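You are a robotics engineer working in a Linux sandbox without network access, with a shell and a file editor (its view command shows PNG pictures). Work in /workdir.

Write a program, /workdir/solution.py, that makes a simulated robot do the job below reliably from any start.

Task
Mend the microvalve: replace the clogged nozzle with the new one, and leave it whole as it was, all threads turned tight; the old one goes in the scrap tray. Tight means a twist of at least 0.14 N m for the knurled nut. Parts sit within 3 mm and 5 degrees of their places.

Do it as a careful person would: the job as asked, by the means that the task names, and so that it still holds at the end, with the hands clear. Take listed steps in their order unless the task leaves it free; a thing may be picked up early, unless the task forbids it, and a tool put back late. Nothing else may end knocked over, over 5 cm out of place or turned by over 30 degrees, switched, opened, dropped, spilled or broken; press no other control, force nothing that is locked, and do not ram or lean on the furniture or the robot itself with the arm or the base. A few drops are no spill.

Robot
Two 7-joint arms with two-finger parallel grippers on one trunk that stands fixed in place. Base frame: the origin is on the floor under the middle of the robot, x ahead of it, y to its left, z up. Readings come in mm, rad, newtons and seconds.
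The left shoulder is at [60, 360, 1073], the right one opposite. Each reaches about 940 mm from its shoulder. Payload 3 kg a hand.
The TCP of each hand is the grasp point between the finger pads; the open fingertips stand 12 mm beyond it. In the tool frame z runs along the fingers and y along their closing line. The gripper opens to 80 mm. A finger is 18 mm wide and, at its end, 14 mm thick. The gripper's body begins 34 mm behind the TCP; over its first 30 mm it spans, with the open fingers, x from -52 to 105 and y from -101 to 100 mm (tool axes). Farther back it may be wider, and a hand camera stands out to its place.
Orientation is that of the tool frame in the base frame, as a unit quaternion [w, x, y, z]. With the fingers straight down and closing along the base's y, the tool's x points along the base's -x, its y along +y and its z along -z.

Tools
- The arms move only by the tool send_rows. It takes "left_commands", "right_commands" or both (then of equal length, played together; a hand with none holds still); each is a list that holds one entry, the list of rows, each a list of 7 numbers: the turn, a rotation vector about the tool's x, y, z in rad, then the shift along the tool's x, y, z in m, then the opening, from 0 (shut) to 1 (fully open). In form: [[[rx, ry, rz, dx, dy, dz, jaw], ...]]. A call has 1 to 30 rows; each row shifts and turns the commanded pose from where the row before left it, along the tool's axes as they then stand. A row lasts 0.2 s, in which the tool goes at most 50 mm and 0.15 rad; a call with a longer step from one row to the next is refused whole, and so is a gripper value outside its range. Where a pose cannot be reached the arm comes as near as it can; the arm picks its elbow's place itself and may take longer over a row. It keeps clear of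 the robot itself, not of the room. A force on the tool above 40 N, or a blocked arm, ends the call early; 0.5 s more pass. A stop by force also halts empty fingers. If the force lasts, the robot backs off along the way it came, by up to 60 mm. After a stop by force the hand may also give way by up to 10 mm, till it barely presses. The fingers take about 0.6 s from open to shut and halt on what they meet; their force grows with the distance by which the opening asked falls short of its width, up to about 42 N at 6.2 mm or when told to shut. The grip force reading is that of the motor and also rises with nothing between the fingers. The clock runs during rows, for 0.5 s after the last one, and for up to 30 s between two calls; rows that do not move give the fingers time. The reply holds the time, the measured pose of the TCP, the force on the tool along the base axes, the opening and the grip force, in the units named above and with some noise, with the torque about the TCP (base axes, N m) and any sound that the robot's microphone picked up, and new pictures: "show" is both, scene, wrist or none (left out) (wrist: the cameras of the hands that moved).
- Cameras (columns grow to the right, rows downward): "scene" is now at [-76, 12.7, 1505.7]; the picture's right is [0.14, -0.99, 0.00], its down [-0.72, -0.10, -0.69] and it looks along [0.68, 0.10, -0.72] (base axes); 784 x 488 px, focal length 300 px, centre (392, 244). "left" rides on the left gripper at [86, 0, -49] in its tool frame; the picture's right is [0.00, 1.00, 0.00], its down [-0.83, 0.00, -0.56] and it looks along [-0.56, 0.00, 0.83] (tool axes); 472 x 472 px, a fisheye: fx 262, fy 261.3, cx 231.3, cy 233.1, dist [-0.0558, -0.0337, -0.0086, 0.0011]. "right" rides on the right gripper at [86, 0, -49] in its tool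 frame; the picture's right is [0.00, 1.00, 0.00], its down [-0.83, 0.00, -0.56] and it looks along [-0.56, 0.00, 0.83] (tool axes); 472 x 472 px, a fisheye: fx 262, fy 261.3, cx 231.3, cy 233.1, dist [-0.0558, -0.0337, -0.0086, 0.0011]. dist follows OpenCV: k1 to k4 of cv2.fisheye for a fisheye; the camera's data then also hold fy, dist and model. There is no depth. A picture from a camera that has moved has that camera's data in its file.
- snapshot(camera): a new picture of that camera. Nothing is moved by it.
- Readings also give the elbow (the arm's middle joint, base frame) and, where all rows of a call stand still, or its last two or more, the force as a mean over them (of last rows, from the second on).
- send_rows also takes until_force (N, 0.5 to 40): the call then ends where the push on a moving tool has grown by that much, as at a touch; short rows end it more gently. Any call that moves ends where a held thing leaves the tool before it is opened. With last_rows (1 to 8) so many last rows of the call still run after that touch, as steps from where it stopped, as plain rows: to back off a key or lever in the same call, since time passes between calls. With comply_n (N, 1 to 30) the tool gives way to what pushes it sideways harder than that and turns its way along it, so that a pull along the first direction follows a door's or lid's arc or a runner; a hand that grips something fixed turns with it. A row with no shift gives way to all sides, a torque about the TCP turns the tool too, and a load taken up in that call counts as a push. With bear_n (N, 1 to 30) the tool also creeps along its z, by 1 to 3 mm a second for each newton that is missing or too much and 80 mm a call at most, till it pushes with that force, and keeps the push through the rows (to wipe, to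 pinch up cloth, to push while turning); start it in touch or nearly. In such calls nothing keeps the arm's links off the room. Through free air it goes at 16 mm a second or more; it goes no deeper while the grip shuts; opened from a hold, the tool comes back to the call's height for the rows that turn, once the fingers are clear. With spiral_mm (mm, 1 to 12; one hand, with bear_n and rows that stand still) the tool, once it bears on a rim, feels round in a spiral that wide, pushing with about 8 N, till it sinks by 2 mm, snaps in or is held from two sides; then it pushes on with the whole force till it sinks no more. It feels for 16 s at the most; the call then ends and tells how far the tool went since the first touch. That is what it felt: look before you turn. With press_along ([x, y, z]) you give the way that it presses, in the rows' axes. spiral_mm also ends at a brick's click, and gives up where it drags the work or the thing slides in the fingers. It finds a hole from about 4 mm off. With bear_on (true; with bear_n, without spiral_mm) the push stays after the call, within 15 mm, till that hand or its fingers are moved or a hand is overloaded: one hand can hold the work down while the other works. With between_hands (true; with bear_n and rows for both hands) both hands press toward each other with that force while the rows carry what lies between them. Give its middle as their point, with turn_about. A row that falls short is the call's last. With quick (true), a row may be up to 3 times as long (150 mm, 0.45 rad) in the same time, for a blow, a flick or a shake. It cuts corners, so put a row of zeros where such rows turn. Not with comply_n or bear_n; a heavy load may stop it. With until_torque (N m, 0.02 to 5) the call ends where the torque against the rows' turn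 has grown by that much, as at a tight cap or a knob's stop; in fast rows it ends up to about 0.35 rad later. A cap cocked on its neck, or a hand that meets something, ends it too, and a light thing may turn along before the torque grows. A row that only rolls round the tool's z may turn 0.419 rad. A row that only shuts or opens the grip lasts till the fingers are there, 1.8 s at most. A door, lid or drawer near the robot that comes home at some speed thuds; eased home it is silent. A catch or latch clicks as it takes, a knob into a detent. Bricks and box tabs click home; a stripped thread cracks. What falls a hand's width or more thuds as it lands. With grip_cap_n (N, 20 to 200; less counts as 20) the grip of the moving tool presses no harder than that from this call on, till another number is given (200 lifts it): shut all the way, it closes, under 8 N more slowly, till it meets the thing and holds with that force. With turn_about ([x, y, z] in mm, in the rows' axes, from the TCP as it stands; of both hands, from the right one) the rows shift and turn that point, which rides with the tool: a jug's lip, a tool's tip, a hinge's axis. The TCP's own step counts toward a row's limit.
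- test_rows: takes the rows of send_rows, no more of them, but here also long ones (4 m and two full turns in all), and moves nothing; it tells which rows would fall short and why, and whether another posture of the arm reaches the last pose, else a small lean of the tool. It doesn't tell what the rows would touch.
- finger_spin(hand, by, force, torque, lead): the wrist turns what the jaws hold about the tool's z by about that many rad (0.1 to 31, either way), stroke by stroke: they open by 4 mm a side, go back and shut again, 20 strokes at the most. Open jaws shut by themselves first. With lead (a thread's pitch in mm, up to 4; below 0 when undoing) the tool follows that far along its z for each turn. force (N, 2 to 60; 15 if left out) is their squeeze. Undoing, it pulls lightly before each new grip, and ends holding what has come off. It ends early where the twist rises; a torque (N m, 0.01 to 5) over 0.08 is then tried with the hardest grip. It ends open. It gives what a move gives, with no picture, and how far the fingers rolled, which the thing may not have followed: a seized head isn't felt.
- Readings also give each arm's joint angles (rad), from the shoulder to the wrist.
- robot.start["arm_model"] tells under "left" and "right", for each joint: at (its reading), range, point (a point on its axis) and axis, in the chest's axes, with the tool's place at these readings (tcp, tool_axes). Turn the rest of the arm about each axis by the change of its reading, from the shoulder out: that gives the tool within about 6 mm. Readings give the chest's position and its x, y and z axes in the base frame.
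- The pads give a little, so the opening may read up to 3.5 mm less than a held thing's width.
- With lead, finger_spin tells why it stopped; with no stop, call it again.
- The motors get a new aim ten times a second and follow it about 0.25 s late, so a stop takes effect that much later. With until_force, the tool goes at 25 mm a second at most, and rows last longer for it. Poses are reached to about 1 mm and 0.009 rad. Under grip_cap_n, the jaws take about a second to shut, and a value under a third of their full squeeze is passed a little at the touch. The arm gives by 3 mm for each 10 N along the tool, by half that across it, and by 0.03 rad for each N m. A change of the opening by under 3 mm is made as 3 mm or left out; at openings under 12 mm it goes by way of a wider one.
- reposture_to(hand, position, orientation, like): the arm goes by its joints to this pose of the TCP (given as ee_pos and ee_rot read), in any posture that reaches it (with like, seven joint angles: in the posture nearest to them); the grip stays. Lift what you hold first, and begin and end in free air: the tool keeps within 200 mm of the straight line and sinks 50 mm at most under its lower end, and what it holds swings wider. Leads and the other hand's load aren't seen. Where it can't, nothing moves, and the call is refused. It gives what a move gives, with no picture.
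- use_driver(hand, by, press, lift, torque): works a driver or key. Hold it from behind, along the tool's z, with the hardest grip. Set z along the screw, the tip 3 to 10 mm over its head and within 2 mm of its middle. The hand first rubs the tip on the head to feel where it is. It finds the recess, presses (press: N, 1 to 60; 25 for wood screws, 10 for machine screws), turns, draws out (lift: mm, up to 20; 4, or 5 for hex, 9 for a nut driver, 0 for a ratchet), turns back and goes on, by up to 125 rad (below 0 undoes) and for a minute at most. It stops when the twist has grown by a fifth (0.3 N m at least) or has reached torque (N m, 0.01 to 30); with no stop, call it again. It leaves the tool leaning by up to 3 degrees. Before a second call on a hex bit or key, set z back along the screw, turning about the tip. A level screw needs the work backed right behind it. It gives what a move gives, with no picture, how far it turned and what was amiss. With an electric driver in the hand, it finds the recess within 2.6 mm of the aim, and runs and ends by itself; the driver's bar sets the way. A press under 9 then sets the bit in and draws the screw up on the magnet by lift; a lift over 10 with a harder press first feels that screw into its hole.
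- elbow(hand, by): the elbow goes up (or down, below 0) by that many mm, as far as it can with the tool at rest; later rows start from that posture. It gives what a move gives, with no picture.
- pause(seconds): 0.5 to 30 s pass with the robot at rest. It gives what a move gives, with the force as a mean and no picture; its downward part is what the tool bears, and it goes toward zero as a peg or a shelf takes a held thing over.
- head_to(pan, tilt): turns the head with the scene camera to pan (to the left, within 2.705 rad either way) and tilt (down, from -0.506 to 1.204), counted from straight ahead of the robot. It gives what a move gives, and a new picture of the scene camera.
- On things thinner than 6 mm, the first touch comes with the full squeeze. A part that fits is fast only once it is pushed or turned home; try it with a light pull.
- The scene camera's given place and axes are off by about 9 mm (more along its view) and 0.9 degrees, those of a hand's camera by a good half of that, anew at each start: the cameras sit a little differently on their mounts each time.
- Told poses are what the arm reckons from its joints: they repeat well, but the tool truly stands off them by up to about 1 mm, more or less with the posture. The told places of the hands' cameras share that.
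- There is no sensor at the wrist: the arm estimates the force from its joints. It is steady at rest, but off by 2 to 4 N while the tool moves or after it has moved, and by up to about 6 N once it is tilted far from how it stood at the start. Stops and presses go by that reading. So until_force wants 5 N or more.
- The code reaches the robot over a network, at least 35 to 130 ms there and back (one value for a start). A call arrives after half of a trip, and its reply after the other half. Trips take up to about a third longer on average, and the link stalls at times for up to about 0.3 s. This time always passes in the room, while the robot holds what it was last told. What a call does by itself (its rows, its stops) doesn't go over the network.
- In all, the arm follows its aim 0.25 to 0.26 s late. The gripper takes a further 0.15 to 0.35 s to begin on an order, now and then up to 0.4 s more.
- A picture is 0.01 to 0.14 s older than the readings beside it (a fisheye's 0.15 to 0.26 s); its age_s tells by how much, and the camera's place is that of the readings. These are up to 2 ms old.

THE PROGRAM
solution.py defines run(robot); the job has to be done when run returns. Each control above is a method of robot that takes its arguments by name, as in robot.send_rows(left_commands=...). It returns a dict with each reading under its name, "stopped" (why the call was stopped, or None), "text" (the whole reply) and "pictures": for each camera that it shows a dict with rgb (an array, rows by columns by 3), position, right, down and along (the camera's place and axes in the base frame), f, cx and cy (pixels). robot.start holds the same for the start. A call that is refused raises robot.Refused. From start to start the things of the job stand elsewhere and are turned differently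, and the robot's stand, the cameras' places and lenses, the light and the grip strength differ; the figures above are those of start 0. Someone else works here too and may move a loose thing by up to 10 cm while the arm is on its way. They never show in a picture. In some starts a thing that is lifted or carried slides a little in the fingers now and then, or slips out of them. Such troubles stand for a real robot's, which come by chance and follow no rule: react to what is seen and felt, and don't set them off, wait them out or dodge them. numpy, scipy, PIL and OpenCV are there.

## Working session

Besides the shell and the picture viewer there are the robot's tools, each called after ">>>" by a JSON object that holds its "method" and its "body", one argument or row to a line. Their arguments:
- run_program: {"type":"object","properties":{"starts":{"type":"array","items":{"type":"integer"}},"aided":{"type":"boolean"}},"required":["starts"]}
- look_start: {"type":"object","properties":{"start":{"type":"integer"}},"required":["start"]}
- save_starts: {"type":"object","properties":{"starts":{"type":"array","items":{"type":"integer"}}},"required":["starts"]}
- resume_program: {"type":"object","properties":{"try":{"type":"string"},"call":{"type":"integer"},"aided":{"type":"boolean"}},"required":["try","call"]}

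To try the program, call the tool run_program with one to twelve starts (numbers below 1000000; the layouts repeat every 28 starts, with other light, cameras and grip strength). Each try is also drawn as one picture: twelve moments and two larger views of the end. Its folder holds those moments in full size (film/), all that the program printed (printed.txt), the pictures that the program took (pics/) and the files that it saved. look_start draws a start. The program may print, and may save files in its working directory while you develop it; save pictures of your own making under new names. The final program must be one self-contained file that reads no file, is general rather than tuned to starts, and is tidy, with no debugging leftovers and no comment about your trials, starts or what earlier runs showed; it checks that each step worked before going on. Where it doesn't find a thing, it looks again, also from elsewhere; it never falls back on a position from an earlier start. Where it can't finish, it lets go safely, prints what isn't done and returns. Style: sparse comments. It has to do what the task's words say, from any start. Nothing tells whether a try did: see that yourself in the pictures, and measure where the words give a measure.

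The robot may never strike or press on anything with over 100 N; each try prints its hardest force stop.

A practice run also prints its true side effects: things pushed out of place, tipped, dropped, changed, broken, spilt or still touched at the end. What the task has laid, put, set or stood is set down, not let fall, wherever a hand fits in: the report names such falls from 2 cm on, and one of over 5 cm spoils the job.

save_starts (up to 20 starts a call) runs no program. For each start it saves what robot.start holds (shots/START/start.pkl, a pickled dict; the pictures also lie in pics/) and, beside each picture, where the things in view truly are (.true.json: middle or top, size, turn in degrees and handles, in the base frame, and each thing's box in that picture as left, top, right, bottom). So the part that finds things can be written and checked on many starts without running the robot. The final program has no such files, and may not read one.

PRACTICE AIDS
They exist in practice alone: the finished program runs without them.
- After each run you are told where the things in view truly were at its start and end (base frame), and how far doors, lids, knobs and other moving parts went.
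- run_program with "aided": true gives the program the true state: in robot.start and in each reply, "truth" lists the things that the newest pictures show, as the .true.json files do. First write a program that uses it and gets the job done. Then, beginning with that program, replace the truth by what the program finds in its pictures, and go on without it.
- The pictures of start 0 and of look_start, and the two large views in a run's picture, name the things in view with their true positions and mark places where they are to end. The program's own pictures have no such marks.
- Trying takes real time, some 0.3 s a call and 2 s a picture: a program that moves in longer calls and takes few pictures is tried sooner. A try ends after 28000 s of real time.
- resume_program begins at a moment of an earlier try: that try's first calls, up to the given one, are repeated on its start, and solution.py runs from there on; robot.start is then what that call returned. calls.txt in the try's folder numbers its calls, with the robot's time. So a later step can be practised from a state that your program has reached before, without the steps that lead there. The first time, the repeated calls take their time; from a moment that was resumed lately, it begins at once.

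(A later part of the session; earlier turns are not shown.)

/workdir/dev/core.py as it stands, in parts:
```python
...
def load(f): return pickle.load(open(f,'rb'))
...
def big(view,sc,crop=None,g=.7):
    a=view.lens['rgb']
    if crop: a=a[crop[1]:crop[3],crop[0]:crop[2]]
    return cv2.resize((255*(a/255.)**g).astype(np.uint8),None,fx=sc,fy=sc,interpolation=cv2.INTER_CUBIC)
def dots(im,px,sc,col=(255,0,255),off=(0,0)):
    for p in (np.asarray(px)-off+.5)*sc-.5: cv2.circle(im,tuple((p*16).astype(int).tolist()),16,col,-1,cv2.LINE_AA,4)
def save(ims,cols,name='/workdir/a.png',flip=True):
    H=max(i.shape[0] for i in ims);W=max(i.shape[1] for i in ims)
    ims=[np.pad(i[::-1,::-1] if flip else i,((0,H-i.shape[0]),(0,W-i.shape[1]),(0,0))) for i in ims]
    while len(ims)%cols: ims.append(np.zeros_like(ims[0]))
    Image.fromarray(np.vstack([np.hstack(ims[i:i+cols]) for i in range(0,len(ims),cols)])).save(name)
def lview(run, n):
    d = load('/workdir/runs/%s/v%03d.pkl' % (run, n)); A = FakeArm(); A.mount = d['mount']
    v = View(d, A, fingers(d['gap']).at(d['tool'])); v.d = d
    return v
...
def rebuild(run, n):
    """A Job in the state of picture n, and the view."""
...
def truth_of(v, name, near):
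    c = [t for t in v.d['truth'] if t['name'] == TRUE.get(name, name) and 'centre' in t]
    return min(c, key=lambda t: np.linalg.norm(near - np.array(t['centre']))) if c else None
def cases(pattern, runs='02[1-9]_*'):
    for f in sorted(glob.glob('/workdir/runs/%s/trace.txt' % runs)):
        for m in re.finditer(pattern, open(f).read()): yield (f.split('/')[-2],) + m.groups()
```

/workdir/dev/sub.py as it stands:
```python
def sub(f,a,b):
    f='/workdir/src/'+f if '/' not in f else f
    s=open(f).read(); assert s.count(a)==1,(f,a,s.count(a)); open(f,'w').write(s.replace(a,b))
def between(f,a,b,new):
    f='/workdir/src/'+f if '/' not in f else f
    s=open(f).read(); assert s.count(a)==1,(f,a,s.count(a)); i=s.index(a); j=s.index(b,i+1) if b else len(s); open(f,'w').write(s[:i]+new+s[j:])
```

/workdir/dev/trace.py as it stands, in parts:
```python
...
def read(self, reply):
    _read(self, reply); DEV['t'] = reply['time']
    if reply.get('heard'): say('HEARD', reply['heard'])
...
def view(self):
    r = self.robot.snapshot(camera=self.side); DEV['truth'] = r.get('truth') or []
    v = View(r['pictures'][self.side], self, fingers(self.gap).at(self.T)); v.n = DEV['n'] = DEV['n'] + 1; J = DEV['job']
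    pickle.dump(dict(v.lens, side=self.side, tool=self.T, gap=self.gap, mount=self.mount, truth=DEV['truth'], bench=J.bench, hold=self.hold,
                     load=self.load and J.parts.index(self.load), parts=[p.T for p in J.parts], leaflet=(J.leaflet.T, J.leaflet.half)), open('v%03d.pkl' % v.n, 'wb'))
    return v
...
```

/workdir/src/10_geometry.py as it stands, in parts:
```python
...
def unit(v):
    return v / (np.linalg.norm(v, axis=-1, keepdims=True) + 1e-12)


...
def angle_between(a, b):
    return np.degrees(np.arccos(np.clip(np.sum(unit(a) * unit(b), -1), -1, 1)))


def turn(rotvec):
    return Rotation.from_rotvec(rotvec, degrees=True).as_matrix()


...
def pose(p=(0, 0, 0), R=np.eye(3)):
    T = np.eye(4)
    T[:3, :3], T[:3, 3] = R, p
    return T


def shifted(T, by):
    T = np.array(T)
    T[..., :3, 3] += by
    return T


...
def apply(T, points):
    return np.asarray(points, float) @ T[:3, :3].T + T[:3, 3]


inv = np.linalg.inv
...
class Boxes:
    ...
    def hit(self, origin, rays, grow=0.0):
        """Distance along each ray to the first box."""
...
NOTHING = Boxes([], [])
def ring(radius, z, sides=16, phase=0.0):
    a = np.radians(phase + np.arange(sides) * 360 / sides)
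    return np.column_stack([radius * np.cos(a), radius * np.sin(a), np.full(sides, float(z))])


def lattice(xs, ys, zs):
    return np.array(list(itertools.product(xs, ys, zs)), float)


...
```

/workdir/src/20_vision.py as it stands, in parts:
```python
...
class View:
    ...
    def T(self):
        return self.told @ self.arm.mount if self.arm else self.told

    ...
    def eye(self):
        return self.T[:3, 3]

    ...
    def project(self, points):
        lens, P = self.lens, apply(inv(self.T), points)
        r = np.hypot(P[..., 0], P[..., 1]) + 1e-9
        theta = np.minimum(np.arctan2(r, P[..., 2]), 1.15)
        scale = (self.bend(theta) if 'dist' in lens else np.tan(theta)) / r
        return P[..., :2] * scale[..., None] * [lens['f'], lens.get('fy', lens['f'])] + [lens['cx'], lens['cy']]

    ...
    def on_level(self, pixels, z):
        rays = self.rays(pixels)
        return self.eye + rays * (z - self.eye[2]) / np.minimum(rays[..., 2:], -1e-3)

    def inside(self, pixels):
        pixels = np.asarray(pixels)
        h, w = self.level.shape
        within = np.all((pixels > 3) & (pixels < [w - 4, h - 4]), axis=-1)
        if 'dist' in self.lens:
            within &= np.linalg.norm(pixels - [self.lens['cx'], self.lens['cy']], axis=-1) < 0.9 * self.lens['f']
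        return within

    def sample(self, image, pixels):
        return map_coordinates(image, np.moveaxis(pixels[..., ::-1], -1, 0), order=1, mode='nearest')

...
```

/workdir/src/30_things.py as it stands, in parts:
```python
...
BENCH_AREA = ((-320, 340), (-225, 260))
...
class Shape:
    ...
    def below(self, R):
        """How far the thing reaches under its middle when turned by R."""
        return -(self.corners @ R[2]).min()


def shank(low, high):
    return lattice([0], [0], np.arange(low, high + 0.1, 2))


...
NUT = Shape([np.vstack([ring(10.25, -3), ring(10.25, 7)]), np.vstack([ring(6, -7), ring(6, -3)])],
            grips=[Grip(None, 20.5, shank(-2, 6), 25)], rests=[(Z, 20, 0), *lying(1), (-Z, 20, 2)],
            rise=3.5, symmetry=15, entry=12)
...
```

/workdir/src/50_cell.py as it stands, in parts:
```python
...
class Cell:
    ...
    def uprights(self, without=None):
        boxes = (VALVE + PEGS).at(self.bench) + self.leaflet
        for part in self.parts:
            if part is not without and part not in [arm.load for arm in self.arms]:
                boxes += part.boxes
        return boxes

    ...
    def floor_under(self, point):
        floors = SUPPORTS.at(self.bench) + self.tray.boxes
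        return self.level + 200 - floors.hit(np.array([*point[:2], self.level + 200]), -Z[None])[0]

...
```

>>> {"method": "run_program", "body": {
  "starts": [1,2,4,5,6,9,10,11,12,14,20,21],
  "aided": true
}}

```text
start 1: the program ran to its end; ended at 806 s after 336 calls; force stops 0; side effects: none; picture: runs/024_start1/film.png
truly, at the start (base frame, mm): nozzle middle [580.0, -13.0, 728.0], turned 165.0 degrees; nozzle hood middle [660.0, 9.0, 802.0], turned -45.0 degrees; scrap top [656.0, -159.0, 724.0], turned 111.0 degrees; leaflet middle [736.0, 216.0, 853.0], turned -45.0 degrees; scrap tray middle [656.0, -159.0, 731.0], turned 111.0 degrees
truly, at the end (base frame, mm): nozzle middle [660.0, 9.0, 800.0], turned -105.0 degrees; nozzle hood middle [660.0, 9.0, 802.0], turned -45.0 degrees; clogged nozzle middle [659.0, -161.0, 738.0], turned -60.0 degrees; scrap top [656.0, -159.0, 724.0], turned 111.0 degrees
truly, parts that move: door lever turns from 0 (shut) to 40 (open) degrees: -0 at the start, -0 to -0 on the way, -0 at the end
real 633 s, 29 pictures

start 2: the program ran to its end; ended at 913 s after 382 calls; force stops 0; side effects: none; picture: runs/024_start2/film.png
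truly, at the start (base frame, mm): nozzle middle [671.0, 99.0, 728.0], turned -103.0 degrees; nozzle hood middle [624.0, 45.0, 802.0], turned -45.0 degrees; scrap top [593.0, -126.0, 724.0], turned -8.0 degrees; scrap tray middle [593.0, -126.0, 731.0], turned -8.0 degrees; leaflet middle [830.0, 124.0, 853.0], turned -47.0 degrees
truly, at the end (base frame, mm): nozzle middle [625.0, 45.0, 800.0], turned 135.0 degrees; nozzle hood middle [624.0, 45.0, 802.0], turned -45.0 degrees; clogged nozzle middle [594.0, -126.0, 738.0], turned -60.0 degrees; scrap top [593.0, -126.0, 724.0], turned -8.0 degrees
real 713 s, 36 pictures

start 4: the program ran to its end; ended at 373 s after 185 calls; force stops 0; side effects: none; picture: runs/024_start4/film.png
truly, at the start (base frame, mm): nozzle middle [504.0, 57.0, 737.0], turned -12.0 degrees; nozzle hood middle [624.0, 45.0, 802.0], turned -45.0 degrees; scrap top [689.0, -137.0, 724.0], turned -69.0 degrees; leaflet middle [854.0, 140.0, 853.0], turned -44.0 degrees; scrap tray middle [689.0, -137.0, 731.0], turned -69.0 degrees
truly, at the end (base frame, mm): nozzle middle [504.0, 57.0, 737.0], turned -12.0 degrees; heater plate middle [624.0, 45.0, 800.0], turned -45.0 degrees; nozzle hood middle [538.0, -111.0, 744.0], turned -60.0 degrees; knurled nut middle [614.0, -102.0, 730.0], turned 139.0 degrees; knurled nut middle [646.0, 23.0, 812.0], turned -45.0 degrees; clogged nozzle middle [624.0, 45.0, 800.0], turned -45.0 degrees; scrap top [690.0, -139.0, 724.0], turned -67.0 degrees
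truly, parts that move: door lever turns from 0 (shut) to 40 (open) degrees: -0 at the start, -0 to -0 on the way, -0 at the end
Stopped: the nut was not found. Not done: take a nut off, take a nut off, take the heater plate off, scrap the clogged nozzle, seat the new nozzle, put the heater plate back, screw a nut on tight, screw a nut on tight, snap the hood on
real 273 s, 42 pictures

start 5: the program ran to its end; ended at 796 s after 321 calls; force stops 1, the hardest at 40 N; side effects: none; picture: runs/024_start5/film.png
truly, at the start (base frame, mm): nozzle middle [574.0, -402.0, 734.0], turned -37.0 degrees; nozzle hood middle [473.0, -310.0, 802.0], turned -90.0 degrees; scrap top [355.0, -475.0, 724.0], turned 20.0 degrees; scrap tray middle [355.0, -475.0, 731.0], turned 20.0 degrees; leaflet middle [756.0, -403.0, 853.0], turned -107.0 degrees
truly, at the end (base frame, mm): nozzle middle [473.0, -310.0, 800.0], turned 29.0 degrees; nozzle hood middle [473.0, -310.0, 802.0], turned -90.0 degrees; clogged nozzle middle [357.0, -476.0, 738.0], turned 135.0 degrees; scrap top [355.0, -475.0, 724.0], turned 20.0 degrees; scrap tray middle [355.0, -475.0, 731.0], turned 20.0 degrees
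real 670 s, 29 pictures

start 6: the program ran to its end; ended at 872 s after 372 calls; force stops 0; side effects: none; picture: runs/024_start6/film.png
truly, at the start (base frame, mm): nozzle middle [797.0, -152.0, 734.0], turned -69.0 degrees; nozzle hood middle [660.0, 80.0, 802.0], turned -45.0 degrees; scrap top [662.0, -81.0, 724.0], turned -110.0 degrees; scrap tray middle [662.0, -81.0, 731.0], turned -110.0 degrees; leaflet middle [854.0, 220.0, 853.0], turned -41.0 degrees
truly, at the end (base frame, mm): heater plate middle [660.0, 80.0, 800.0], turned -46.0 degrees; nozzle hood middle [660.0, 80.0, 802.0], turned -45.0 degrees; knurled nut middle [639.0, 101.0, 812.0], turned -170.0 degrees; clogged nozzle middle [663.0, -82.0, 738.0], turned -60.0 degrees; scrap top [662.0, -81.0, 724.0], turned -110.0 degrees
real 692 s, 35 pictures

start 9: the program ran to its end; ended at 819 s after 336 calls; force stops 0; side effects: none; picture: runs/024_start9/film.png
truly, at the start (base frame, mm): nozzle middle [859.0, -46.0, 734.0], turned 27.0 degrees; nozzle hood middle [660.0, 9.0, 802.0], turned -45.0 degrees; scrap top [680.0, -170.0, 724.0], turned -168.0 degrees; scrap tray middle [680.0, -170.0, 731.0], turned -168.0 degrees; leaflet middle [776.0, 251.0, 853.0], turned -31.0 degrees
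truly, at the end (base frame, mm): nozzle middle [660.0, 9.0, 800.0], turned 74.0 degrees; nozzle hood middle [660.0, 9.0, 802.0], turned -45.0 degrees; clogged nozzle middle [683.0, -172.0, 738.0], turned -60.0 degrees; scrap top [680.0, -170.0, 724.0], turned -168.0 degrees
truly, parts that move: door lever turns from 0 (shut) to 40 (open) degrees: -0 at the start, -0 to -0 on the way, -0 at the end
real 669 s, 29 pictures

start 10: the program ran to its end; ended at 828 s after 329 calls; force stops 0; side effects: none; picture: runs/024_start10/film.png
truly, at the start (base frame, mm): nozzle middle [765.0, 91.0, 734.0], turned -83.0 degrees; nozzle hood middle [660.0, 80.0, 802.0], turned -45.0 degrees; scrap top [672.0, -97.0, 724.0], turned -34.0 degrees; leaflet middle [811.0, 313.0, 853.0], turned -52.0 degrees; scrap tray middle [672.0, -97.0, 731.0], turned -34.0 degrees
truly, at the end (base frame, mm): heater plate middle [660.0, 80.0, 800.0], turned -46.0 degrees; nozzle hood middle [660.0, 80.0, 802.0], turned -45.0 degrees; knurled nut middle [639.0, 101.0, 812.0], turned -168.0 degrees; clogged nozzle middle [673.0, -101.0, 738.0], turned -60.0 degrees; scrap top [672.0, -97.0, 724.0], turned -34.0 degrees
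real 669 s, 28 pictures

start 11: the program ran to its end; ended at 703 s after 352 calls; force stops 0; side effects: none; picture: runs/024_start11/film.png
truly, at the start (base frame, mm): nozzle middle [614.0, 147.0, 734.0], turned -167.0 degrees; nozzle hood middle [660.0, 80.0, 802.0], turned -45.0 degrees; scrap top [654.0, -65.0, 724.0], turned -23.0 degrees; scrap tray middle [654.0, -65.0, 731.0], turned -23.0 degrees; leaflet middle [873.0, 215.0, 853.0], turned -48.0 degrees
truly, at the end (base frame, mm): nozzle middle [660.0, 80.0, 800.0], turned -165.0 degrees; heater plate middle [659.0, 80.0, 800.0], turned -45.0 degrees; nozzle hood middle [518.0, -20.0, 744.0], turned -60.0 degrees; knurled nut middle [447.0, 52.0, 727.0], turned 70.0 degrees; knurled nut middle [426.0, 106.0, 727.0], turned 109.0 degrees; clogged nozzle middle [656.0, -66.0, 738.0], turned -75.0 degrees; scrap top [654.0, -65.0, 724.0], turned -23.0 degrees
Stopped: the nut was not found. Not done: screw a nut on tight, screw a nut on tight, snap the hood on
real 518 s, 62 pictures

start 12: the program ran to its end; ended at 827 s after 332 calls; force stops 0; side effects: none; picture: runs/024_start12/film.png
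truly, at the start (base frame, mm): nozzle middle [679.0, 234.0, 734.0], turned 129.0 degrees; nozzle hood middle [624.0, 186.0, 802.0], turned -45.0 degrees; scrap top [598.0, 16.0, 724.0], turned 177.0 degrees; scrap tray middle [598.0, 16.0, 731.0], turned 177.0 degrees
truly, at the end (base frame, mm): heater plate middle [625.0, 187.0, 800.0], turned -45.0 degrees; nozzle hood middle [624.0, 186.0, 802.0], turned -45.0 degrees; knurled nut middle [603.0, 207.0, 812.0], turned -179.0 degrees; clogged nozzle middle [600.0, 12.0, 738.0], turned -60.0 degrees; scrap top [598.0, 16.0, 724.0], turned 177.0 degrees
real 668 s, 27 pictures

start 14: the program ran to its end; ended at 810 s after 320 calls; force stops 0; side effects: none; picture: runs/024_start14/film.png
truly, at the start (base frame, mm): nozzle middle [599.0, 233.0, 740.0], turned -77.0 degrees; nozzle hood middle [695.0, 115.0, 802.0], turned -45.0 degrees; scrap top [657.0, -78.0, 724.0], turned -53.0 degrees; scrap tray middle [657.0, -78.0, 731.0], turned -53.0 degrees; leaflet middle [803.0, 335.0, 853.0], turned -53.0 degrees
truly, at the end (base frame, mm): heater plate middle [695.0, 116.0, 800.0], turned -45.0 degrees; nozzle hood middle [695.0, 115.0, 802.0], turned -45.0 degrees; knurled nut middle [674.0, 136.0, 812.0], turned -168.0 degrees; clogged nozzle middle [659.0, -80.0, 738.0], turned -60.0 degrees; scrap top [657.0, -78.0, 724.0], turned -53.0 degrees
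real 646 s, 26 pictures

start 20: the program ran to its end; ended at 906 s after 397 calls; force stops 0; side effects: none; picture: runs/024_start20/film.png
truly, at the start (base frame, mm): nozzle middle [466.0, 121.0, 728.0], turned -165.0 degrees; nozzle hood middle [523.0, 40.0, 802.0], turned -90.0 degrees; scrap top [388.0, -117.0, 724.0], turned -69.0 degrees; scrap tray middle [388.0, -117.0, 731.0], turned -69.0 degrees; leaflet middle [723.0, 2.0, 853.0], turned -97.0 degrees
truly, at the end (base frame, mm): heater plate middle [524.0, 40.0, 800.0], turned -91.0 degrees; nozzle hood middle [523.0, 40.0, 802.0], turned -90.0 degrees; knurled nut middle [523.0, 70.0, 812.0], turned 117.0 degrees; clogged nozzle middle [388.0, -116.0, 738.0], turned -105.0 degrees; scrap top [388.0, -117.0, 724.0], turned -69.0 degrees
real 722 s, 38 pictures

start 21: the program ran to its end; ended at 520 s after 228 calls; force stops 0; side effects: none; picture: runs/024_start21/film.png
truly, at the start (base frame, mm): nozzle middle [679.0, 73.0, 730.0], turned -119.0 degrees; nozzle hood middle [766.0, 45.0, 802.0], turned -45.0 degrees; scrap top [830.0, -150.0, 724.0], turned -29.0 degrees; scrap tray middle [830.0, -150.0, 731.0], turned -29.0 degrees
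truly, at the end (base frame, mm): nozzle middle [679.0, 73.0, 730.0], turned -119.0 degrees; heater plate middle [440.0, 100.0, 724.0], turned -60.0 degrees; nozzle hood middle [653.0, -83.0, 744.0], turned -60.0 degrees; knurled nut middle [583.0, -14.0, 727.0], turned 70.0 degrees; knurled nut middle [526.0, 44.0, 727.0], turned 141.0 degrees; clogged nozzle middle [568.0, 29.0, 734.0], turned -75.0 degrees; scrap top [830.0, -150.0, 724.0], turned -29.0 degrees
Stopped: the clogged nozzle was not found. Not done: scrap the clogged nozzle, seat the new nozzle, put the heater plate back, screw a nut on tight, screw a nut on tight, snap the hood on
real 400 s, 33 pictures
```

```bash
cd /workdir && f(){ grep -v " stroke" runs/024_start$1/trace.txt | sed -e 's/stopped in row \([0-9]*\) ([a-z]* hand): /r\1 /g' -e 's/  */ /g' | cut -c1-165; }; echo == 4; f 4 | sed -n '/unscrew/,$p' | head -32; echo == 11; f 11 | sed -n '/put_on nut/,$p' | head -24; echo == 21; f 21 | sed -n '/> scrap/,$p' | head -24; echo == 5; f 5 | grep -B14 -A6 STOP
```

```text
== 4
 68 > unscrew nut
 76 feel <[-30. 0. 100.5] h-180 p-0> 7 -> False <[-30.3 0.3 100.1] h-180 p0> gap30.8 f[-1.5 0.2 2.1] 
 181 feel <[-30.7 0.5 111.8] h-128 p-0> 7 -> False <[-30.9 0.9 111.3] h-128 p-0> gap19.8 f[ 0.4 0.6 -0.5] 
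 182 > put_aside R
 182 choose_placing -> <[ 270. -150. 15.5] h-150 p-0> 
 185 HEARD thud
 185 STOP <[ 92.5 -61.1 141.4] h-137 p0> gap0.0 f[0.6 0.9 0.7] r6 the held thing left thud
 185 > locate nut
 189 look -> v8 <[ 88.9 -73.9 65.8] h-105 p0>
 194 look -> v9 <[ 90.3 -91.1 66. ] h120 p-0>
 194 measure nut (v8,v9) [ 97.3 -118.7 7. ] -> None 
 200 look -> v10 <[ 109.6 -115. 65.5] h15 p-0>
 204 look -> v11 <[ -50.4 -119.6 176.1] h30 p0>
 204 measure scrap tray (v11) [176.9 -89.4 8.8] -> <[184. -74.3 9. ] y-21 t0@159> err[11.4 -0.1 -1.9] dyaw1 truetilt0
 208 look -> v12 <[118.6 48.5 65.3] h15 p-0>
 215 look -> v13 <[91.9 45.1 65.6] h-180 p-0>
 215 measure nut (v12,v13) [167.1 128.1 7. ] -> None 
 219 look -> v14 <[113. 73.6 67. ] h-135 p-15>
 222 look -> v15 <[ 42. -47.3 177.3] h-135 p-0>
 222 measure scrap tray (v15) [169.2 -81.7 8.8] -> <[178.3 -83.6 9. ] y-22 t0@158> err[ 0.8 -2.6 -1.9] dyaw0 truetilt0
 226 look -> v16 <[ 85.9 -111.7 65.2] h-135 p0>
 232 look -> v17 <[ 94.4 -90.6 65.6] h105 p0>
 232 measure nut (v16,v17) [ 96.7 -118.7 7. ] -> None 
 237 look -> v18 <[ 110.7 -118.6 65.5] h0 p-0>
 241 look -> v19 <[-2.6 51.9 85.1] h15 p0>
 247 look -> v20 <[-72.9 40. 66. ] h165 p-0>
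 247 measure nut (v19,v20) [-58.6 34.7 7. ] -> None 
 252 look -> v21 <[-56.2 44. 99. ] h-105 p-0>
 252 measure nut (v20,v21) [-101.9 63.9 7. ] -> None 
 260 look -> v22 <[-98.2 76.1 66. ] h75 p-0>
 264 look -> v23 <[150.8 -51. 176.7] h60 p-0>
 264 measure scrap tray (v23) [174.7 -81.7 8.8] -> <[176.6 -83. 9. ] y-22 t0@158> err[-0. -1. -1.9] dyaw0 truetilt0
== 11
 470 > put_on nut
 470 choose_grasp -> (L,<[-209.6 -171.3 15.5] h-30 p-0> open34 grip20 hold[0. 0. 8.5]) 
 474 confirm nut v24 -> True <[-209.1 -171.6 7. ] y45 t0@0> err[-0. -1.5 0.2] dyaw-16 truetilt0
 480 feel <[-209.1 -171.6 15.5] h-30 p-0> 7 -> False <[-209.4 -171.4 15.4] h-30 p-0> gap34.6 f[0.5 0. 1.2] 
 483 grasp grip20 -> True <[-209.3 -171.4 15.7] h-30 p-0> gap19.9 f[ 0.2 -0.1 1.3] 
 486 STOP <[-193.8 -159.5 130.8] h-28 p0> gap0.0 f[ 0.1 -0.4 2.1] r4 the held thing left 
 486 > locate nut
 489 look -> v25 <[-181.8 -165.6 65.6] h-30 p-0>
 494 look -> v26 <[-190. -146.6 65.5] h75 p-0>
 494 measure nut (v25,v26) [-181.9 -128.5 7. ] -> None 
 501 look -> v27 <[-185.6 -141.2 66.1] h-105 p-0>
 501 measure nut (v26,v27) [-183.2 -146.6 7. ] -> None 
 506 look -> v28 <[-170.6 -150. 65.6] h-15 p0>
 510 look -> v29 <[-57.7 -74.1 176.8] h-15 p0>
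 510 measure scrap tray (v29) [ 86. -106.5 8.8] -> <[ 102.4 -108.5 9. ] y22 t0@-158> err[ 1.3 -4.6 -1.8] dyaw-0 truetilt0
 514 look -> v30 <[-170.5 -150.7 65.3] h-15 p0>
 519 look -> v31 <[-183.2 -132.5 65.8] h90 p-0>
 519 measure nut (v30,v31) [-185.3 -154.8 7. ] -> None 
 527 look -> v32 <[-191.9 -166.5 66. ] h-120 p-0>
 527 measure nut (v31,v32) [-184.5 -144.5 7. ] -> None 
 533 look -> v33 <[-170.5 -148.3 65.6] h-15 p-0>
 538 look -> v34 <[ -0.3 -149.7 176.3] h90 p0>
 538 measure scrap tray (v34) [ 93.4 -107.1 8.8] -> <[ 99.2 -104.6 9. ] y22 t0@22> err[ 1.8 0.4 -1.8] dyaw-0 truetilt0
 542 look -> v35 <[-101.9 -107.9 65.9] h90 p-0>
== 21
 376 > scrap
 376 choose_placing -> None 
 376 > put_aside L (L,R)
 376 choose_placing -> <[-130.3 -150. 13.9] h0 p-0> 
 383 feel <[-130.3 -150. 5.9] h0 p-0> 6 -> True <[-130.9 -150.4 13.9] h-0 p0> gap16.4 f[ 0. -3. 1.9] r9 the force on the too 
 386 confirm clogged nozzle v13 -> False <[-130.6 -150.4 14.5] y-30 t0@-13> err[-0.7 0.1 0.8] dyaw0 truetilt0
 386 > locate clogged nozzle
 388 look -> v14 <[-117.7 -150.6 73.4] h-0 p0>
 393 look -> v15 <[-138.3 -136.4 72.9] h105 p0>
 397 look -> v16 <[ 14.9 -147.4 176.4] h105 p0>
 397 measure scrap tray (v16) [175.6 -92.8 8.8] -> <[184.1 -90.9 9. ] y17 t0@17> err[ 2.6 -0.4 -1.7] dyaw1 truetilt0
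 402 look -> v17 <[-59.4 -88.9 176.8] h0 p0>
 402 measure scrap tray (v17) [180.9 -92.6 8.8] -> <[187.9 -93.3 9. ] y17 t0@17> err[ 3.6 -4.7 -1.7] dyaw1 truetilt0
 415 > calibrate R
 420 look -> v20 <[ 11.6 -169.4 98.5] h30 p-0>
 425 look -> v21 <[ 9. -168.8 97.8] h135 p0>
 430 look -> v22 <[ 8.5 -172.9 98.5] h-120 p-0>
 434 look -> v23 <[ 44.6 -161.9 89.1] h-165 p30>
 434 adjust_mount -> True mount [ 3. 2.2 -8.9] [-0.03, 0.41, 0.12] hood [652.4 -83.1 743.3] err[-0.6 -0.1 -0.7] dyaw0 truetilt0
 439 look -> v24 <[205.5 -96.9 155.6] h105 p15>
 439 measure scrap tray (v24) [183.7 -94. 8.8] -> <[182.5 -93.2 9. ] y16 t0@-164> err[-0.2 -0.8 -1.7] dyaw1 truetilt0
 443 look -> v25 <[ 93. -49.3 155.4] h30 p15>
 443 measure scrap tray (v25) [174.7 -94.8 8.8] -> <[182.6 -93.5 9. ] y16 t0@-164> err[-0.4 -1.2 -1.7] dyaw1 truetilt0
 456 look -> v26 <[-231.6 -79.5 176.9] h30 p-0>
== 5
```

```bash
cd /workdir && cat > /tmp/v.py <<'EOF'
exec(open('/workdir/dev/core.py').read())
ims=[]
for run,name,ns in (('024_start4','nut',(8,9,10,17)),('024_start11','nut',(25,26,27,31)),('024_start21','clogged nozzle',(13,14,15,26))):
    for n in ns:
        J,A,v=rebuild(run,n); t=truth_of(v,name,A.T[:3,3]-Z*60)
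        if t is None: print(run,n,'none'); ims.append(big(v,.6)[:280,:280]); continue
        c=v.project(np.array(t['centre'],float)).astype(int); print(run,n,apply(inv(J.bench),t['centre']).round(),t['tilt'],t['foot_top_z'])
        x0,y0=np.clip(c-47,0,378); ims.append(big(v,3,(x0,y0,x0+94,y0+94)))
save(ims,4)
EOF
python3 /tmp/v.py; grep -n "force\|40" runs/024_start5/calls.txt | grep -iv "until_force" | head -5; grep -B3 -A3 "BEAR\|push" runs/024_start5/trace.txt | cut -c1-200 | tail -32
```

```text
024_start4 8 [  96. -110.   10.] 90 [716.0, 745.0]
024_start4 9 [  96. -110.   10.] 90 [716.0, 745.0]
024_start4 10 [  96. -110.   10.] 90 [716.0, 745.0]
024_start4 17 [  96. -110.   10.] 90 [716.0, 745.0]
024_start11 25 [-184. -146.    7.] 180 [720.0, 734.0]
024_start11 26 [-184. -146.    7.] 180 [720.0, 734.0]
024_start11 27 [-184. -146.    7.] 180 [720.0, 734.0]
024_start11 31 [-184. -146.    7.] 180 [720.0, 734.0]
024_start21 13 [-130. -150.   14.] 0 [720.0, 749.0]
024_start21 14 [-130. -150.   14.] 0 [720.0, 749.0]
024_start21 15 [-130. -150.   14.] 0 [720.0, 749.0]
024_start21 26 [-130. -150.   14.] 0 [720.0, 749.0]
40:40 69.9 s snapshot
140:140 359.4 s test_rows
173:173 403.9 s send_rows
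174:174 404.0 s snapshot
175:175 405.4 s send_rows
  767    > insert R
  772     feel <[-1.8  0.2 88.7] h180 p-1> 6 -> True <[-1.   0.6 93.5] h180 p-0> gap33.8 f[-1.9  0.8  2.7] stopped in row 13 (right hand): the force on the t 
  772   > press R
  773    push <[-1.1  0.6 93.4] h180 p-0> gap33.8 f[-2.9  0.9  6.9]  
  774    push <[-1.2  0.8 93.2] h180 p-0> gap33.8 f[-4.4  0.8 13.8]  
  775    HEARD snap
  775    push <[-1.1  0.2 92.1] h180 p-0> gap33.8 f[-8.2  2.5 20.5]  snap
  786   feel <[  0.   0. 108.] h180 p-0> -> True <[  0.4  -0.4 118.8] h-180 p0> gap0.0 f[-0.6 -1.8  1.9] stopped in row 5 (right hand): the force on the to 
  788   touch_top R [  0.   0. 106.] 90.4 -> 826.5 
  788  > clear_hands
```

View /workdir/a.png

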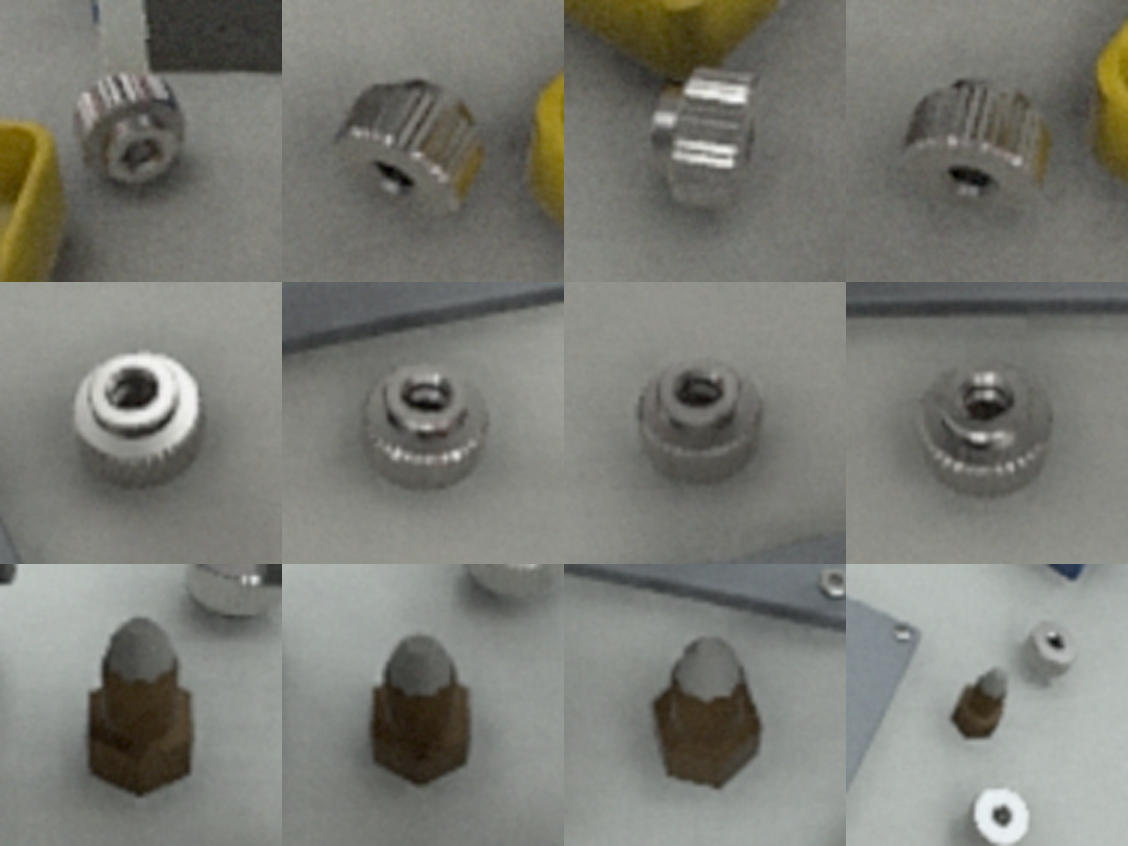

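```bash
cd /workdir && cat > dev/nutfit.py <<'EOF'
def slopes(view):
    """The picture's gradients, scaled to a length just under 1 at clear edges."""
    if not hasattr(view, '_s'):
        log = np.log(view.level + 0.1)
        g = np.array(np.gradient(log)[::-1])
        size = np.hypot(*g)
        g = g / np.hypot(size, 0.012 + 2 * np.median(size))
        view._s = [g[0] ** 2 - g[1] ** 2, 2 * g[0] * g[1], g[0] ** 2 + g[1] ** 2]
    return view._s

def nut_edges(eye):
    """The points of a nut's edges that an eye in its frame sees, and the edges' directions."""
    circles = np.vstack([ring(r, z, int(3 * r)) for r, z in ((10.2, 6.7), (10.2, -2.8), (6, -3), (6, -6.8), (3.2, 7), (3.2, -7))])
    side = unit(np.cross(Z, eye))
    flanks = np.vstack([shank(low, high) + r * side for r, low, high in ((10.3, -2, 6), (-10.3, -2, 6), (6, -6, -4), (-6, -6, -4))])
    points, ways = np.vstack([circles, flanks]), np.vstack([np.cross(Z, circles), flanks * 0 + Z])
    x, y, z = (points + unit(eye - points) * np.arange(1.5, 22, 0.7)[:, None, None]).T
    hidden = ((np.hypot(x, y) < 10) & (np.abs(z - 2) < 4.7)) | ((np.hypot(x, y) < 5.8) & (np.abs(z + 4) < 2.8))
    return points[~hidden.any(1)], unit(ways[~hidden.any(1)])

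def nut_match(view, T, shifts, screens=NOTHING):
    points, ways = nut_edges(apply(inv(T), view.eye))
    points, ways = apply(T, points), ways @ T[:3, :3].T
    pixels = view.project(points)
    dx, dy = unit(view.project(points + ways) - pixels).T
    places = pixels + (view.project(T[:3, 3] + shifts) - view.project(T[:3, 3]))[:, None]
    a, b, _ = slopes(view)
    return -(view.sample(a, places) * (dx ** 2 - dy ** 2) + view.sample(b, places) * 2 * dx * dy).mean(1)

POSTURES = [np.eye(3), turn(X * 180)] + [turn(Z * a) @ turn(Y * 90) for a in range(0, 360, 15)]
def fit_nut(views, near, floor, reach=9, step=1.0, postures=POSTURES):
    steps = np.arange(-reach, reach + 0.1, step); shifts = lattice(steps, steps, [0]); out = []
    for R in postures:
        T = pose([*near[:2], floor + NUT.below(R)], R)
        m = np.mean([nut_match(v, T, shifts) for v in views], 0)
        out.append((m.max(), shifted(T, shifts[m.argmax()])))
    return out
EOF
cat > /tmp/v.py <<'EOF'
exec(open('/workdir/dev/core.py').read()); exec(open('/workdir/dev/nutfit.py').read())
import time
C=[('024_start4',(8,9)),('024_start4',(9,10)),('024_start4',(8,9,10)),('024_start4',(16,17,18)),('024_start11',(25,26)),('024_start11',(26,27)),('024_start11',(25,26,27)),('024_start11',(30,31,32))]
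C+=[(r,(int(a),int(b))) for r,a,b in cases(r'measure nut \(v(\d+),v(\d+)\) \[[^\]]*\] -> <','02[14]_*')]
C+=[(r,(int(a),)) for r,a in cases(r'confirm nut v(\d+)','021_*')][::3]
ims=[]
for run,ns in C:
    J,A,v=rebuild(run,ns[-1]); V=[lview(run,n) for n in ns]; t=truth_of(v,'nut',v.on_level(np.array([231.,233]),727)); c=np.array(t['centre'],float)
    t0=time.time(); o=fit_nut(V,c+[3.3,-2.6,0],J.floor_under(c)); m,T=max(o,key=lambda f:f[0]); k=max(range(2,26),key=lambda i:o[i][0])
    print(run,ns,'tilt',t['tilt'],'up %.2f inv %.2f lie %.2f (rev %.2f)'%(o[0][0],o[1][0],o[k][0],o[2+(k+10)%24][0]),(T[:3,3]-c).round(1),'%.1fs'%(time.time()-t0))
    if len(ns)==3:
        for w in V:
            x0,y0=np.clip(w.project(c).astype(int)-35,0,400); im=big(w,4,(x0,y0,x0+70,y0+70)); dots(im,w.project(apply(T,nut_edges(apply(inv(T),w.eye))[0])),4,off=(x0,y0)); ims.append(im)
save(ims[:12],4)
EOF
python3 /tmp/v.py
```

```text
024_start4 (8, 9) tilt 90 up 0.25 inv 0.21 lie 0.35 (rev 0.30) [ 0.3 -0.6  0.3] 0.1s
024_start4 (9, 10) tilt 90 up 0.18 inv 0.16 lie 0.29 (rev 0.18) [-0.7  0.4  0.3] 0.1s
024_start4 (8, 9, 10) tilt 90 up 0.22 inv 0.20 lie 0.32 (rev 0.26) [ 0.3 -0.6  0.3] 0.2s
024_start4 (16, 17, 18) tilt 90 up 0.12 inv 0.13 lie 0.28 (rev 0.17) [ 0.3 -0.6  0.3] 0.2s
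024_start11 (25, 26) tilt 180 up 0.44 inv 0.55 lie 0.27 (rev 0.20) [ 0.3 -1.6  0.2] 0.1s
024_start11 (26, 27) tilt 180 up 0.35 inv 0.46 lie 0.29 (rev 0.29) [-0.7 -0.6  0.2] 0.1s
024_start11 (25, 26, 27) tilt 180 up 0.36 inv 0.53 lie 0.23 (rev 0.17) [ 0.3 -0.6  0.2] 0.2s
024_start11 (30, 31, 32) tilt 180 up 0.32 inv 0.48 lie 0.24 (rev 0.18) [ 0.3 -0.6  0.2] 0.2s
021_start0 (26, 27) tilt 0 up 0.61 inv 0.33 lie 0.30 (rev 0.17) [ 0.3 -0.6 -0.2] 0.1s
021_start0 (33, 34) tilt 0 up 0.78 inv 0.37 lie 0.35 (rev 0.27) [ 0.3  0.4 -0.2] 0.1s
021_start0 (36, 37) tilt 0 up 0.72 inv 0.34 lie 0.35 (rev 0.22) [ 0.3  0.4 -0.2] 0.1s
021_start11 (46, 47) tilt 0 up 0.35 inv 0.28 lie 0.24 (rev 0.15) [ 0.3 -1.6  0.1] 0.1s
021_start7 (27, 28) tilt 0 up 0.48 inv 0.29 lie 0.25 (rev 0.22) [-0.7 -0.6 -0.3] 0.1s
021_start8 (29, 30) tilt 0 up 0.44 inv 0.29 lie 0.24 (rev 0.14) [ 0.3 -0.6 -0.2] 0.1s
021_start8 (34, 35) tilt 0 up 0.43 inv 0.29 lie 0.25 (rev 0.18) [ 1.3  1.4 -0.2] 0.1s
021_start0 (28,) tilt 0 up 0.60 inv 0.41 lie 0.47 (rev 0.33) [-0.7 -0.6 -0.2] 0.1s
021_start0 (39,) tilt 0 up 0.55 inv 0.38 lie 0.29 (rev 0.26) [ 0.3 -0.6 -0.2] 0.1s
021_start10 (16,) tilt 0 up 0.51 inv 0.32 lie 0.36 (rev 0.26) [-0.7 -0.6 -0.1] 0.1s
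021_start11 (36,) tilt 0 up 0.71 inv 0.48 lie 0.43 (rev 0.34) [-0.7 -0.6  0.1] 0.1s
021_start11 (41,) tilt 0 up 0.71 inv 0.46 lie 0.47 (rev 0.35) [ 0.3 -0.6  0.1] 0.1s
021_start12 (15,) tilt 0 up 0.44 inv 0.31 lie 0.32 (rev 0.23) [ 0.3 -0.6 -0. ] 0.1s
021_start14 (10,) tilt 0 up 0.43 inv 0.33 lie 0.34 (rev 0.23) [-0.7 -1.6 -0.1] 0.1s
021_start14 (30,) tilt 0 up 0.75 inv 0.47 lie 0.50 (rev 0.38) [-0.7 -0.6 -0.1] 0.1s
021_start3 (10,) tilt 0 up 0.49 inv 0.31 lie 0.40 (rev 0.25) [-0.7 -0.6  0.1] 0.1s
021_start3 (27,) tilt 0 up 0.61 inv 0.36 lie 0.46 (rev 0.34) [-0.7 -0.6  0.1] 0.1s
021_start7 (10,) tilt 0 up 0.42 inv 0.29 lie 0.29 (rev 0.25) [-0.7  0.4 -0.3] 0.1s
021_start7 (31,) tilt 0 up 0.40 inv 0.26 lie 0.26 (rev 0.22) [-1.7 -0.6 -0.3] 0.1s
021_start8 (28,) tilt 0 up 0.38 inv 0.29 lie 0.29 (rev 0.19) [-0.7 -0.6 -0.2] 0.1s
021_start8 (36,) tilt 0 up 0.49 inv 0.35 lie 0.45 (rev 0.26) [ 1.3  0.4 -0.2] 0.1s
```

View /workdir/a.png

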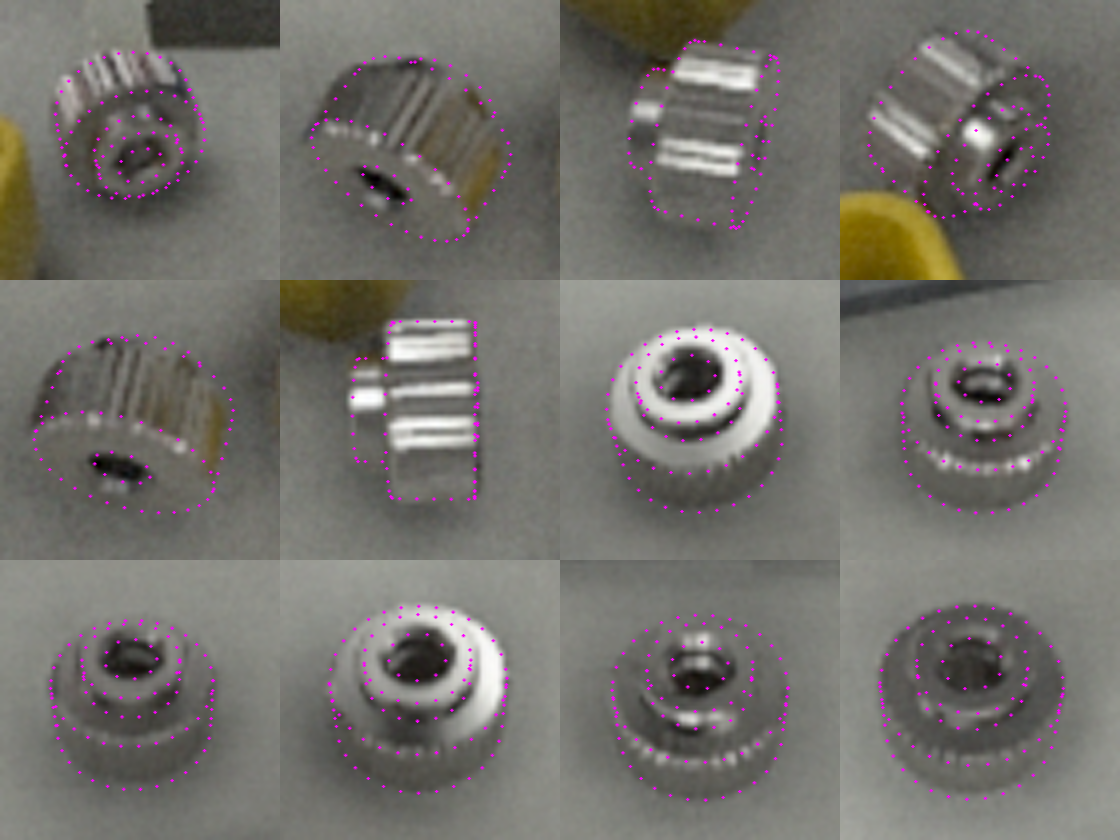

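```bash
cd /workdir && cat > /tmp/v.py <<'EOF'
exec(open('/workdir/dev/core.py').read()); src=open('/workdir/dev/nutfit.py').read()
C=[('024_start4',(8,9,10)),('024_start4',(16,17,18)),('024_start11',(25,26,27)),('024_start11',(30,31,32))]
C+=[(r,(int(a),int(b))) for r,a,b in cases(r'measure nut \(v(\d+),v(\d+)\) \[[^\]]*\] -> <','02[14]_*')]
D=[]
for run,ns in C:
    J,A,v=rebuild(run,ns[-1]); V=[lview(run,n) for n in ns]; t=truth_of(v,'nut',v.on_level(np.array([231.,233]),727)); c=np.array(t['centre'],float); D.append((V,c,J.floor_under(c),t['tilt']))
def ev(label,*rep):
    s=src
    for a,b in zip(rep[::2],rep[1::2]): assert a in s; s=s.replace(a,b)
    exec(s,globals()); M=[]
    for V,c,fl,tilt in D:
        for v in V: v.__dict__.pop('_s',None)
        o=[x[0] for x in fit_nut(V,c,fl,4,0.5,POSTURES)]; k=max(range(2,26),key=lambda i:o[i])
        good,bad={0:(o[0],max(o[1:])),180:(o[1],max(o[0],o[k])),90:(o[k],max(o[0],o[1],o[2+(k+10)%24]))}[tilt]; M.append((good,good-bad))
    M=np.array(M); print('%-14s'%label,M[:2].mean(0),M[2:4].mean(0),M[4:].mean(0),M[4:].min(0))
ev('base')
ev('r10','10.2, 6.7','10, 6.8','10.2, -2.8','10, -2.9','10.3','10')
ev('r9.7','10.2, 6.7','9.7, 6.8','10.2, -2.8','9.9, -2.9','10.3','10')
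ev('r10.5','10.2, 6.7','10.5, 6.8','10.2, -2.8','10.5, -2.9','10.3','10.6')
ev('bore2.7','3.2, 7','2.7, 6.5','3.2, -7','2.7, -6.5')
ev('bore3.6','3.2, 7','3.6, 7','3.2, -7','3.6, -7')
ev('col5.6','(6, -3), (6, -6.8)','(5.9, -3), (5.6, -6.9)')
ev('nocolbase','(6, -3), ','')
ev('g0 low','0.012 + 2 *','0.004 + 1.5 *')
ev('g0 high','0.012 + 2 *','0.025 + 2 *')
ev('blur','np.log(view.level + 0.1)','cv2.GaussianBlur(np.log(view.level + 0.1),(0,0),0.7)','0.012 + 2 *','0.008 + 2 *')
ev('sharp','np.log(view.level + 0.1)','np.log(view.rgb.mean(2) + 0.1)')
EOF
python3 /tmp/v.py
```

```text
base           [0.3  0.08] [0.52 0.15] [0.56 0.23] [0.36 0.06]
r10            [0.28 0.09] [0.53 0.17] [0.57 0.24] [0.39 0.12]
r9.7           [0.27 0.09] [0.53 0.14] [0.56 0.25] [0.42 0.15]
r10.5          [0.3  0.07] [0.51 0.16] [0.54 0.22] [0.37 0.06]
bore2.7        [0.28 0.05] [0.5  0.15] [0.56 0.23] [0.38 0.1 ]
bore3.6        [0.3  0.08] [0.53 0.15] [0.56 0.23] [0.36 0.06]
col5.6         [0.31 0.08] [0.52 0.15] [0.56 0.22] [0.36 0.04]
nocolbase      [0.32 0.09] [0.55 0.17] [0.56 0.22] [0.36 0.06]
g0 low         [0.33 0.08] [0.57 0.16] [0.61 0.24] [0.42 0.08]
g0 high        [0.28 0.07] [0.48 0.14] [0.51 0.22] [0.32 0.05]
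blur           [0.31 0.08] [0.55 0.14] [0.59 0.23] [0.4  0.07]
sharp          [0.27 0.06] [0.46 0.15] [0.52 0.23] [0.32 0.05]
```

```bash
cd /workdir && python3 - <<'EOF'
exec(open('/workdir/dev/sub.py').read())
N='/workdir/dev/nutfit.py'
sub(N,"((10.2, 6.7), (10.2, -2.8), (6, -3), (6, -6.8), (3.2, 7), (3.2, -7))","((9.9, 6.8), (10, -2.9), (5.9, -6.9), (3.4, 7), (3.4, -7))")
sub(N,"(10.3, -2, 6), (-10.3, -2, 6)","(10.1, -2, 6), (-10.1, -2, 6)"); sub(N,"0.012 + 2 *","0.005 + 1.6 *")
sub(N,"np.hypot(x, y) < 10)","np.hypot(x, y) < 9.7)"); sub(N,"< 5.8)","< 5.6)")
open(N,'a').write('''
def nut_spots(J, part, view):
    us, vs = (np.arange(low, high, 2.0) for low, high in BENCH_AREA)
    grid = apply(J.bench, lattice(us, vs, [9]))
    pixels, sight = view.project(grid), grid - view.eye
    shown = view.inside(pixels) & (np.linalg.norm(sight, axis=1) < 380) & (angle_between(sight, view.T[:3,2]) < 55)
    screens = J.uprights(part) + view.fingers
    shown[shown] = screens.hit(view.eye, unit(sight[shown]), 2.5) > np.linalg.norm(sight[shown], axis=1) + 7
    a, b, size = (cv2.GaussianBlur((view.sample(cv2.GaussianBlur(s, (0, 0), 1), pixels) * shown).reshape(len(us), -1), (0, 0), 3) for s in slopes(view))
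    rough = (size - np.hypot(a, b)).astype(np.float32)
    peaks = np.flatnonzero((rough == cv2.dilate(rough, np.ones((9, 9)))).ravel() & shown)
    peaks = peaks[np.argsort(-rough.ravel()[peaks])]
    return grid[peaks], rough.ravel()[peaks]
''')
EOF
cat > /tmp/v.py <<'EOF'
exec(open('/workdir/dev/core.py').read()); exec(open('/workdir/dev/nutfit.py').read())
import time
tp=[];fp=[];miss=[];T0=time.time();cnt=0
for f in sorted(glob.glob('runs/021_start[0378]/v*.pkl')+glob.glob('runs/021_start11/v*.pkl')+glob.glob('runs/024_start[4]/v*.pkl')+glob.glob('runs/024_start11/v*.pkl')):
    run=f.split('/')[1]; n=int(f[-7:-4]); d=load(f)
    if d['bench'] is None or n<7 or d['load'] is not None: continue
    J,A,v=rebuild(run,n)
    if A.T[2,3]-J.level<60 or not any(p.T is None for p in J.nuts) and run[:3]=='021' and A.T[2,3]-J.level>70: continue
    for p in J.nuts: p.T=None
    nuts=[(np.array(t['centre'],float),t['tilt']) for t in d['truth'] if t['name']=='knurled nut' and t['centre'][2]<745]; seen=set(); cnt+=1
    P,S=nut_spots(J,J.nuts[0],v)
    for r,(p,s) in enumerate(zip(P[:10],S)):
        m,T=max(fit_nut([v],p,J.floor_under(p),7.5,1.25,POSTURES[:2]+POSTURES[2::2]),key=lambda f:f[0])
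        k=[i for i,q in enumerate(nuts) if np.linalg.norm((q[0]-p)[:2])<14]; seen|=set(k)
        x0,y0=np.clip(v.project(p).astype(int)-35,0,402)
        (tp if k else fp).append((r,s,m,np.linalg.norm(p-v.eye),nuts[k[0]][1] if k else -1,np.linalg.norm((nuts[k[0]][0]-p)[:2]) if k else 0,big(v,2,(x0,y0,x0+70,y0+70))))
    for i,(q,_) in enumerate(nuts):
        if i not in seen and v.inside(v.project(q)) and np.linalg.norm(q-v.eye)<380:
            x0,y0=np.clip(v.project(q).astype(int)-35,0,402); miss.append((np.linalg.norm(q-v.eye),big(v,2,(x0,y0,x0+70,y0+70))))
print(cnt,len(tp),len(fp),len(miss),(time.time()-T0)/cnt)
T=np.array([x[:-1] for x in tp]);F=np.array([x[:-1] for x in fp]); print('rank rough match dist tilt off')
for name,M in (('near',T[T[:,3]<180]),('far',T[T[:,3]>=180]),('lying',T[T[:,4]==90]),('false',F)): print(name,len(M)); print(np.percentile(M,[0,10,50,90,100],axis=0))
fp.sort(key=lambda f:-f[1]*f[2]); miss.sort(key=lambda m:m[0]); print(np.round([f[1:3] for f in fp[:24]],2).tolist())
save([f[-1] for f in fp[:24]]+[m[-1] for m in miss[:16]],8)
EOF
python3 /tmp/v.py
```

```text
100 87 908 11 0.3950957822799683
rank rough match dist tilt off
near 41
[[  0.     0.39   0.27 109.02   0.     0.52]
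 [  0.     0.5    0.29 117.62   0.     1.17]
 [  1.     0.6    0.51 132.48   0.     5.55]
 [  3.     0.74   0.71 151.13 180.    10.28]
 [  7.     0.8    0.76 179.54 180.    12.45]]
far 46
[[  0.     0.45   0.26 192.24   0.     1.05]
 [  0.     0.5    0.38 214.15   0.     4.11]
 [  1.     0.69   0.52 294.67  90.     8.13]
 [  5.5    0.82   0.7  340.89 180.    12.24]
 [  8.     0.89   0.88 369.37 180.    13.99]]
lying 23
[[  0.     0.42   0.26 117.62  90.     2.22]
 [  0.     0.46   0.27 120.99  90.     2.97]
 [  0.     0.6    0.37 213.56  90.     6.45]
 [  3.8    0.82   0.49 321.53  90.    11.13]
 [  8.     0.89   0.55 364.51  90.    12.49]]
false 908
[[  0.     0.03   0.02  71.19  -1.     0.  ]
 [  1.     0.15   0.12 122.57  -1.     0.  ]
 [  5.     0.41   0.23 231.49  -1.     0.  ]
 [  9.     0.59   0.33 334.99  -1.     0.  ]
 [  9.     0.83   0.62 378.97  -1.     0.  ]]
[[0.67, 0.62], [0.83, 0.46], [0.74, 0.45], [0.65, 0.5], [0.56, 0.59], [0.73, 0.44], [0.7, 0.4], [0.7, 0.4], [0.75, 0.37], [0.65, 0.42], [0.76, 0.36], [0.56, 0.47], [0.69, 0.38], [0.8, 0.33], [0.77, 0.34], [0.58, 0.44], [0.7, 0.36], [0.61, 0.4], [0.49, 0.49], [0.76, 0.32], [0.6, 0.4], [0.69, 0.34], [0.72, 0.33], [0.76, 0.31]]
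```

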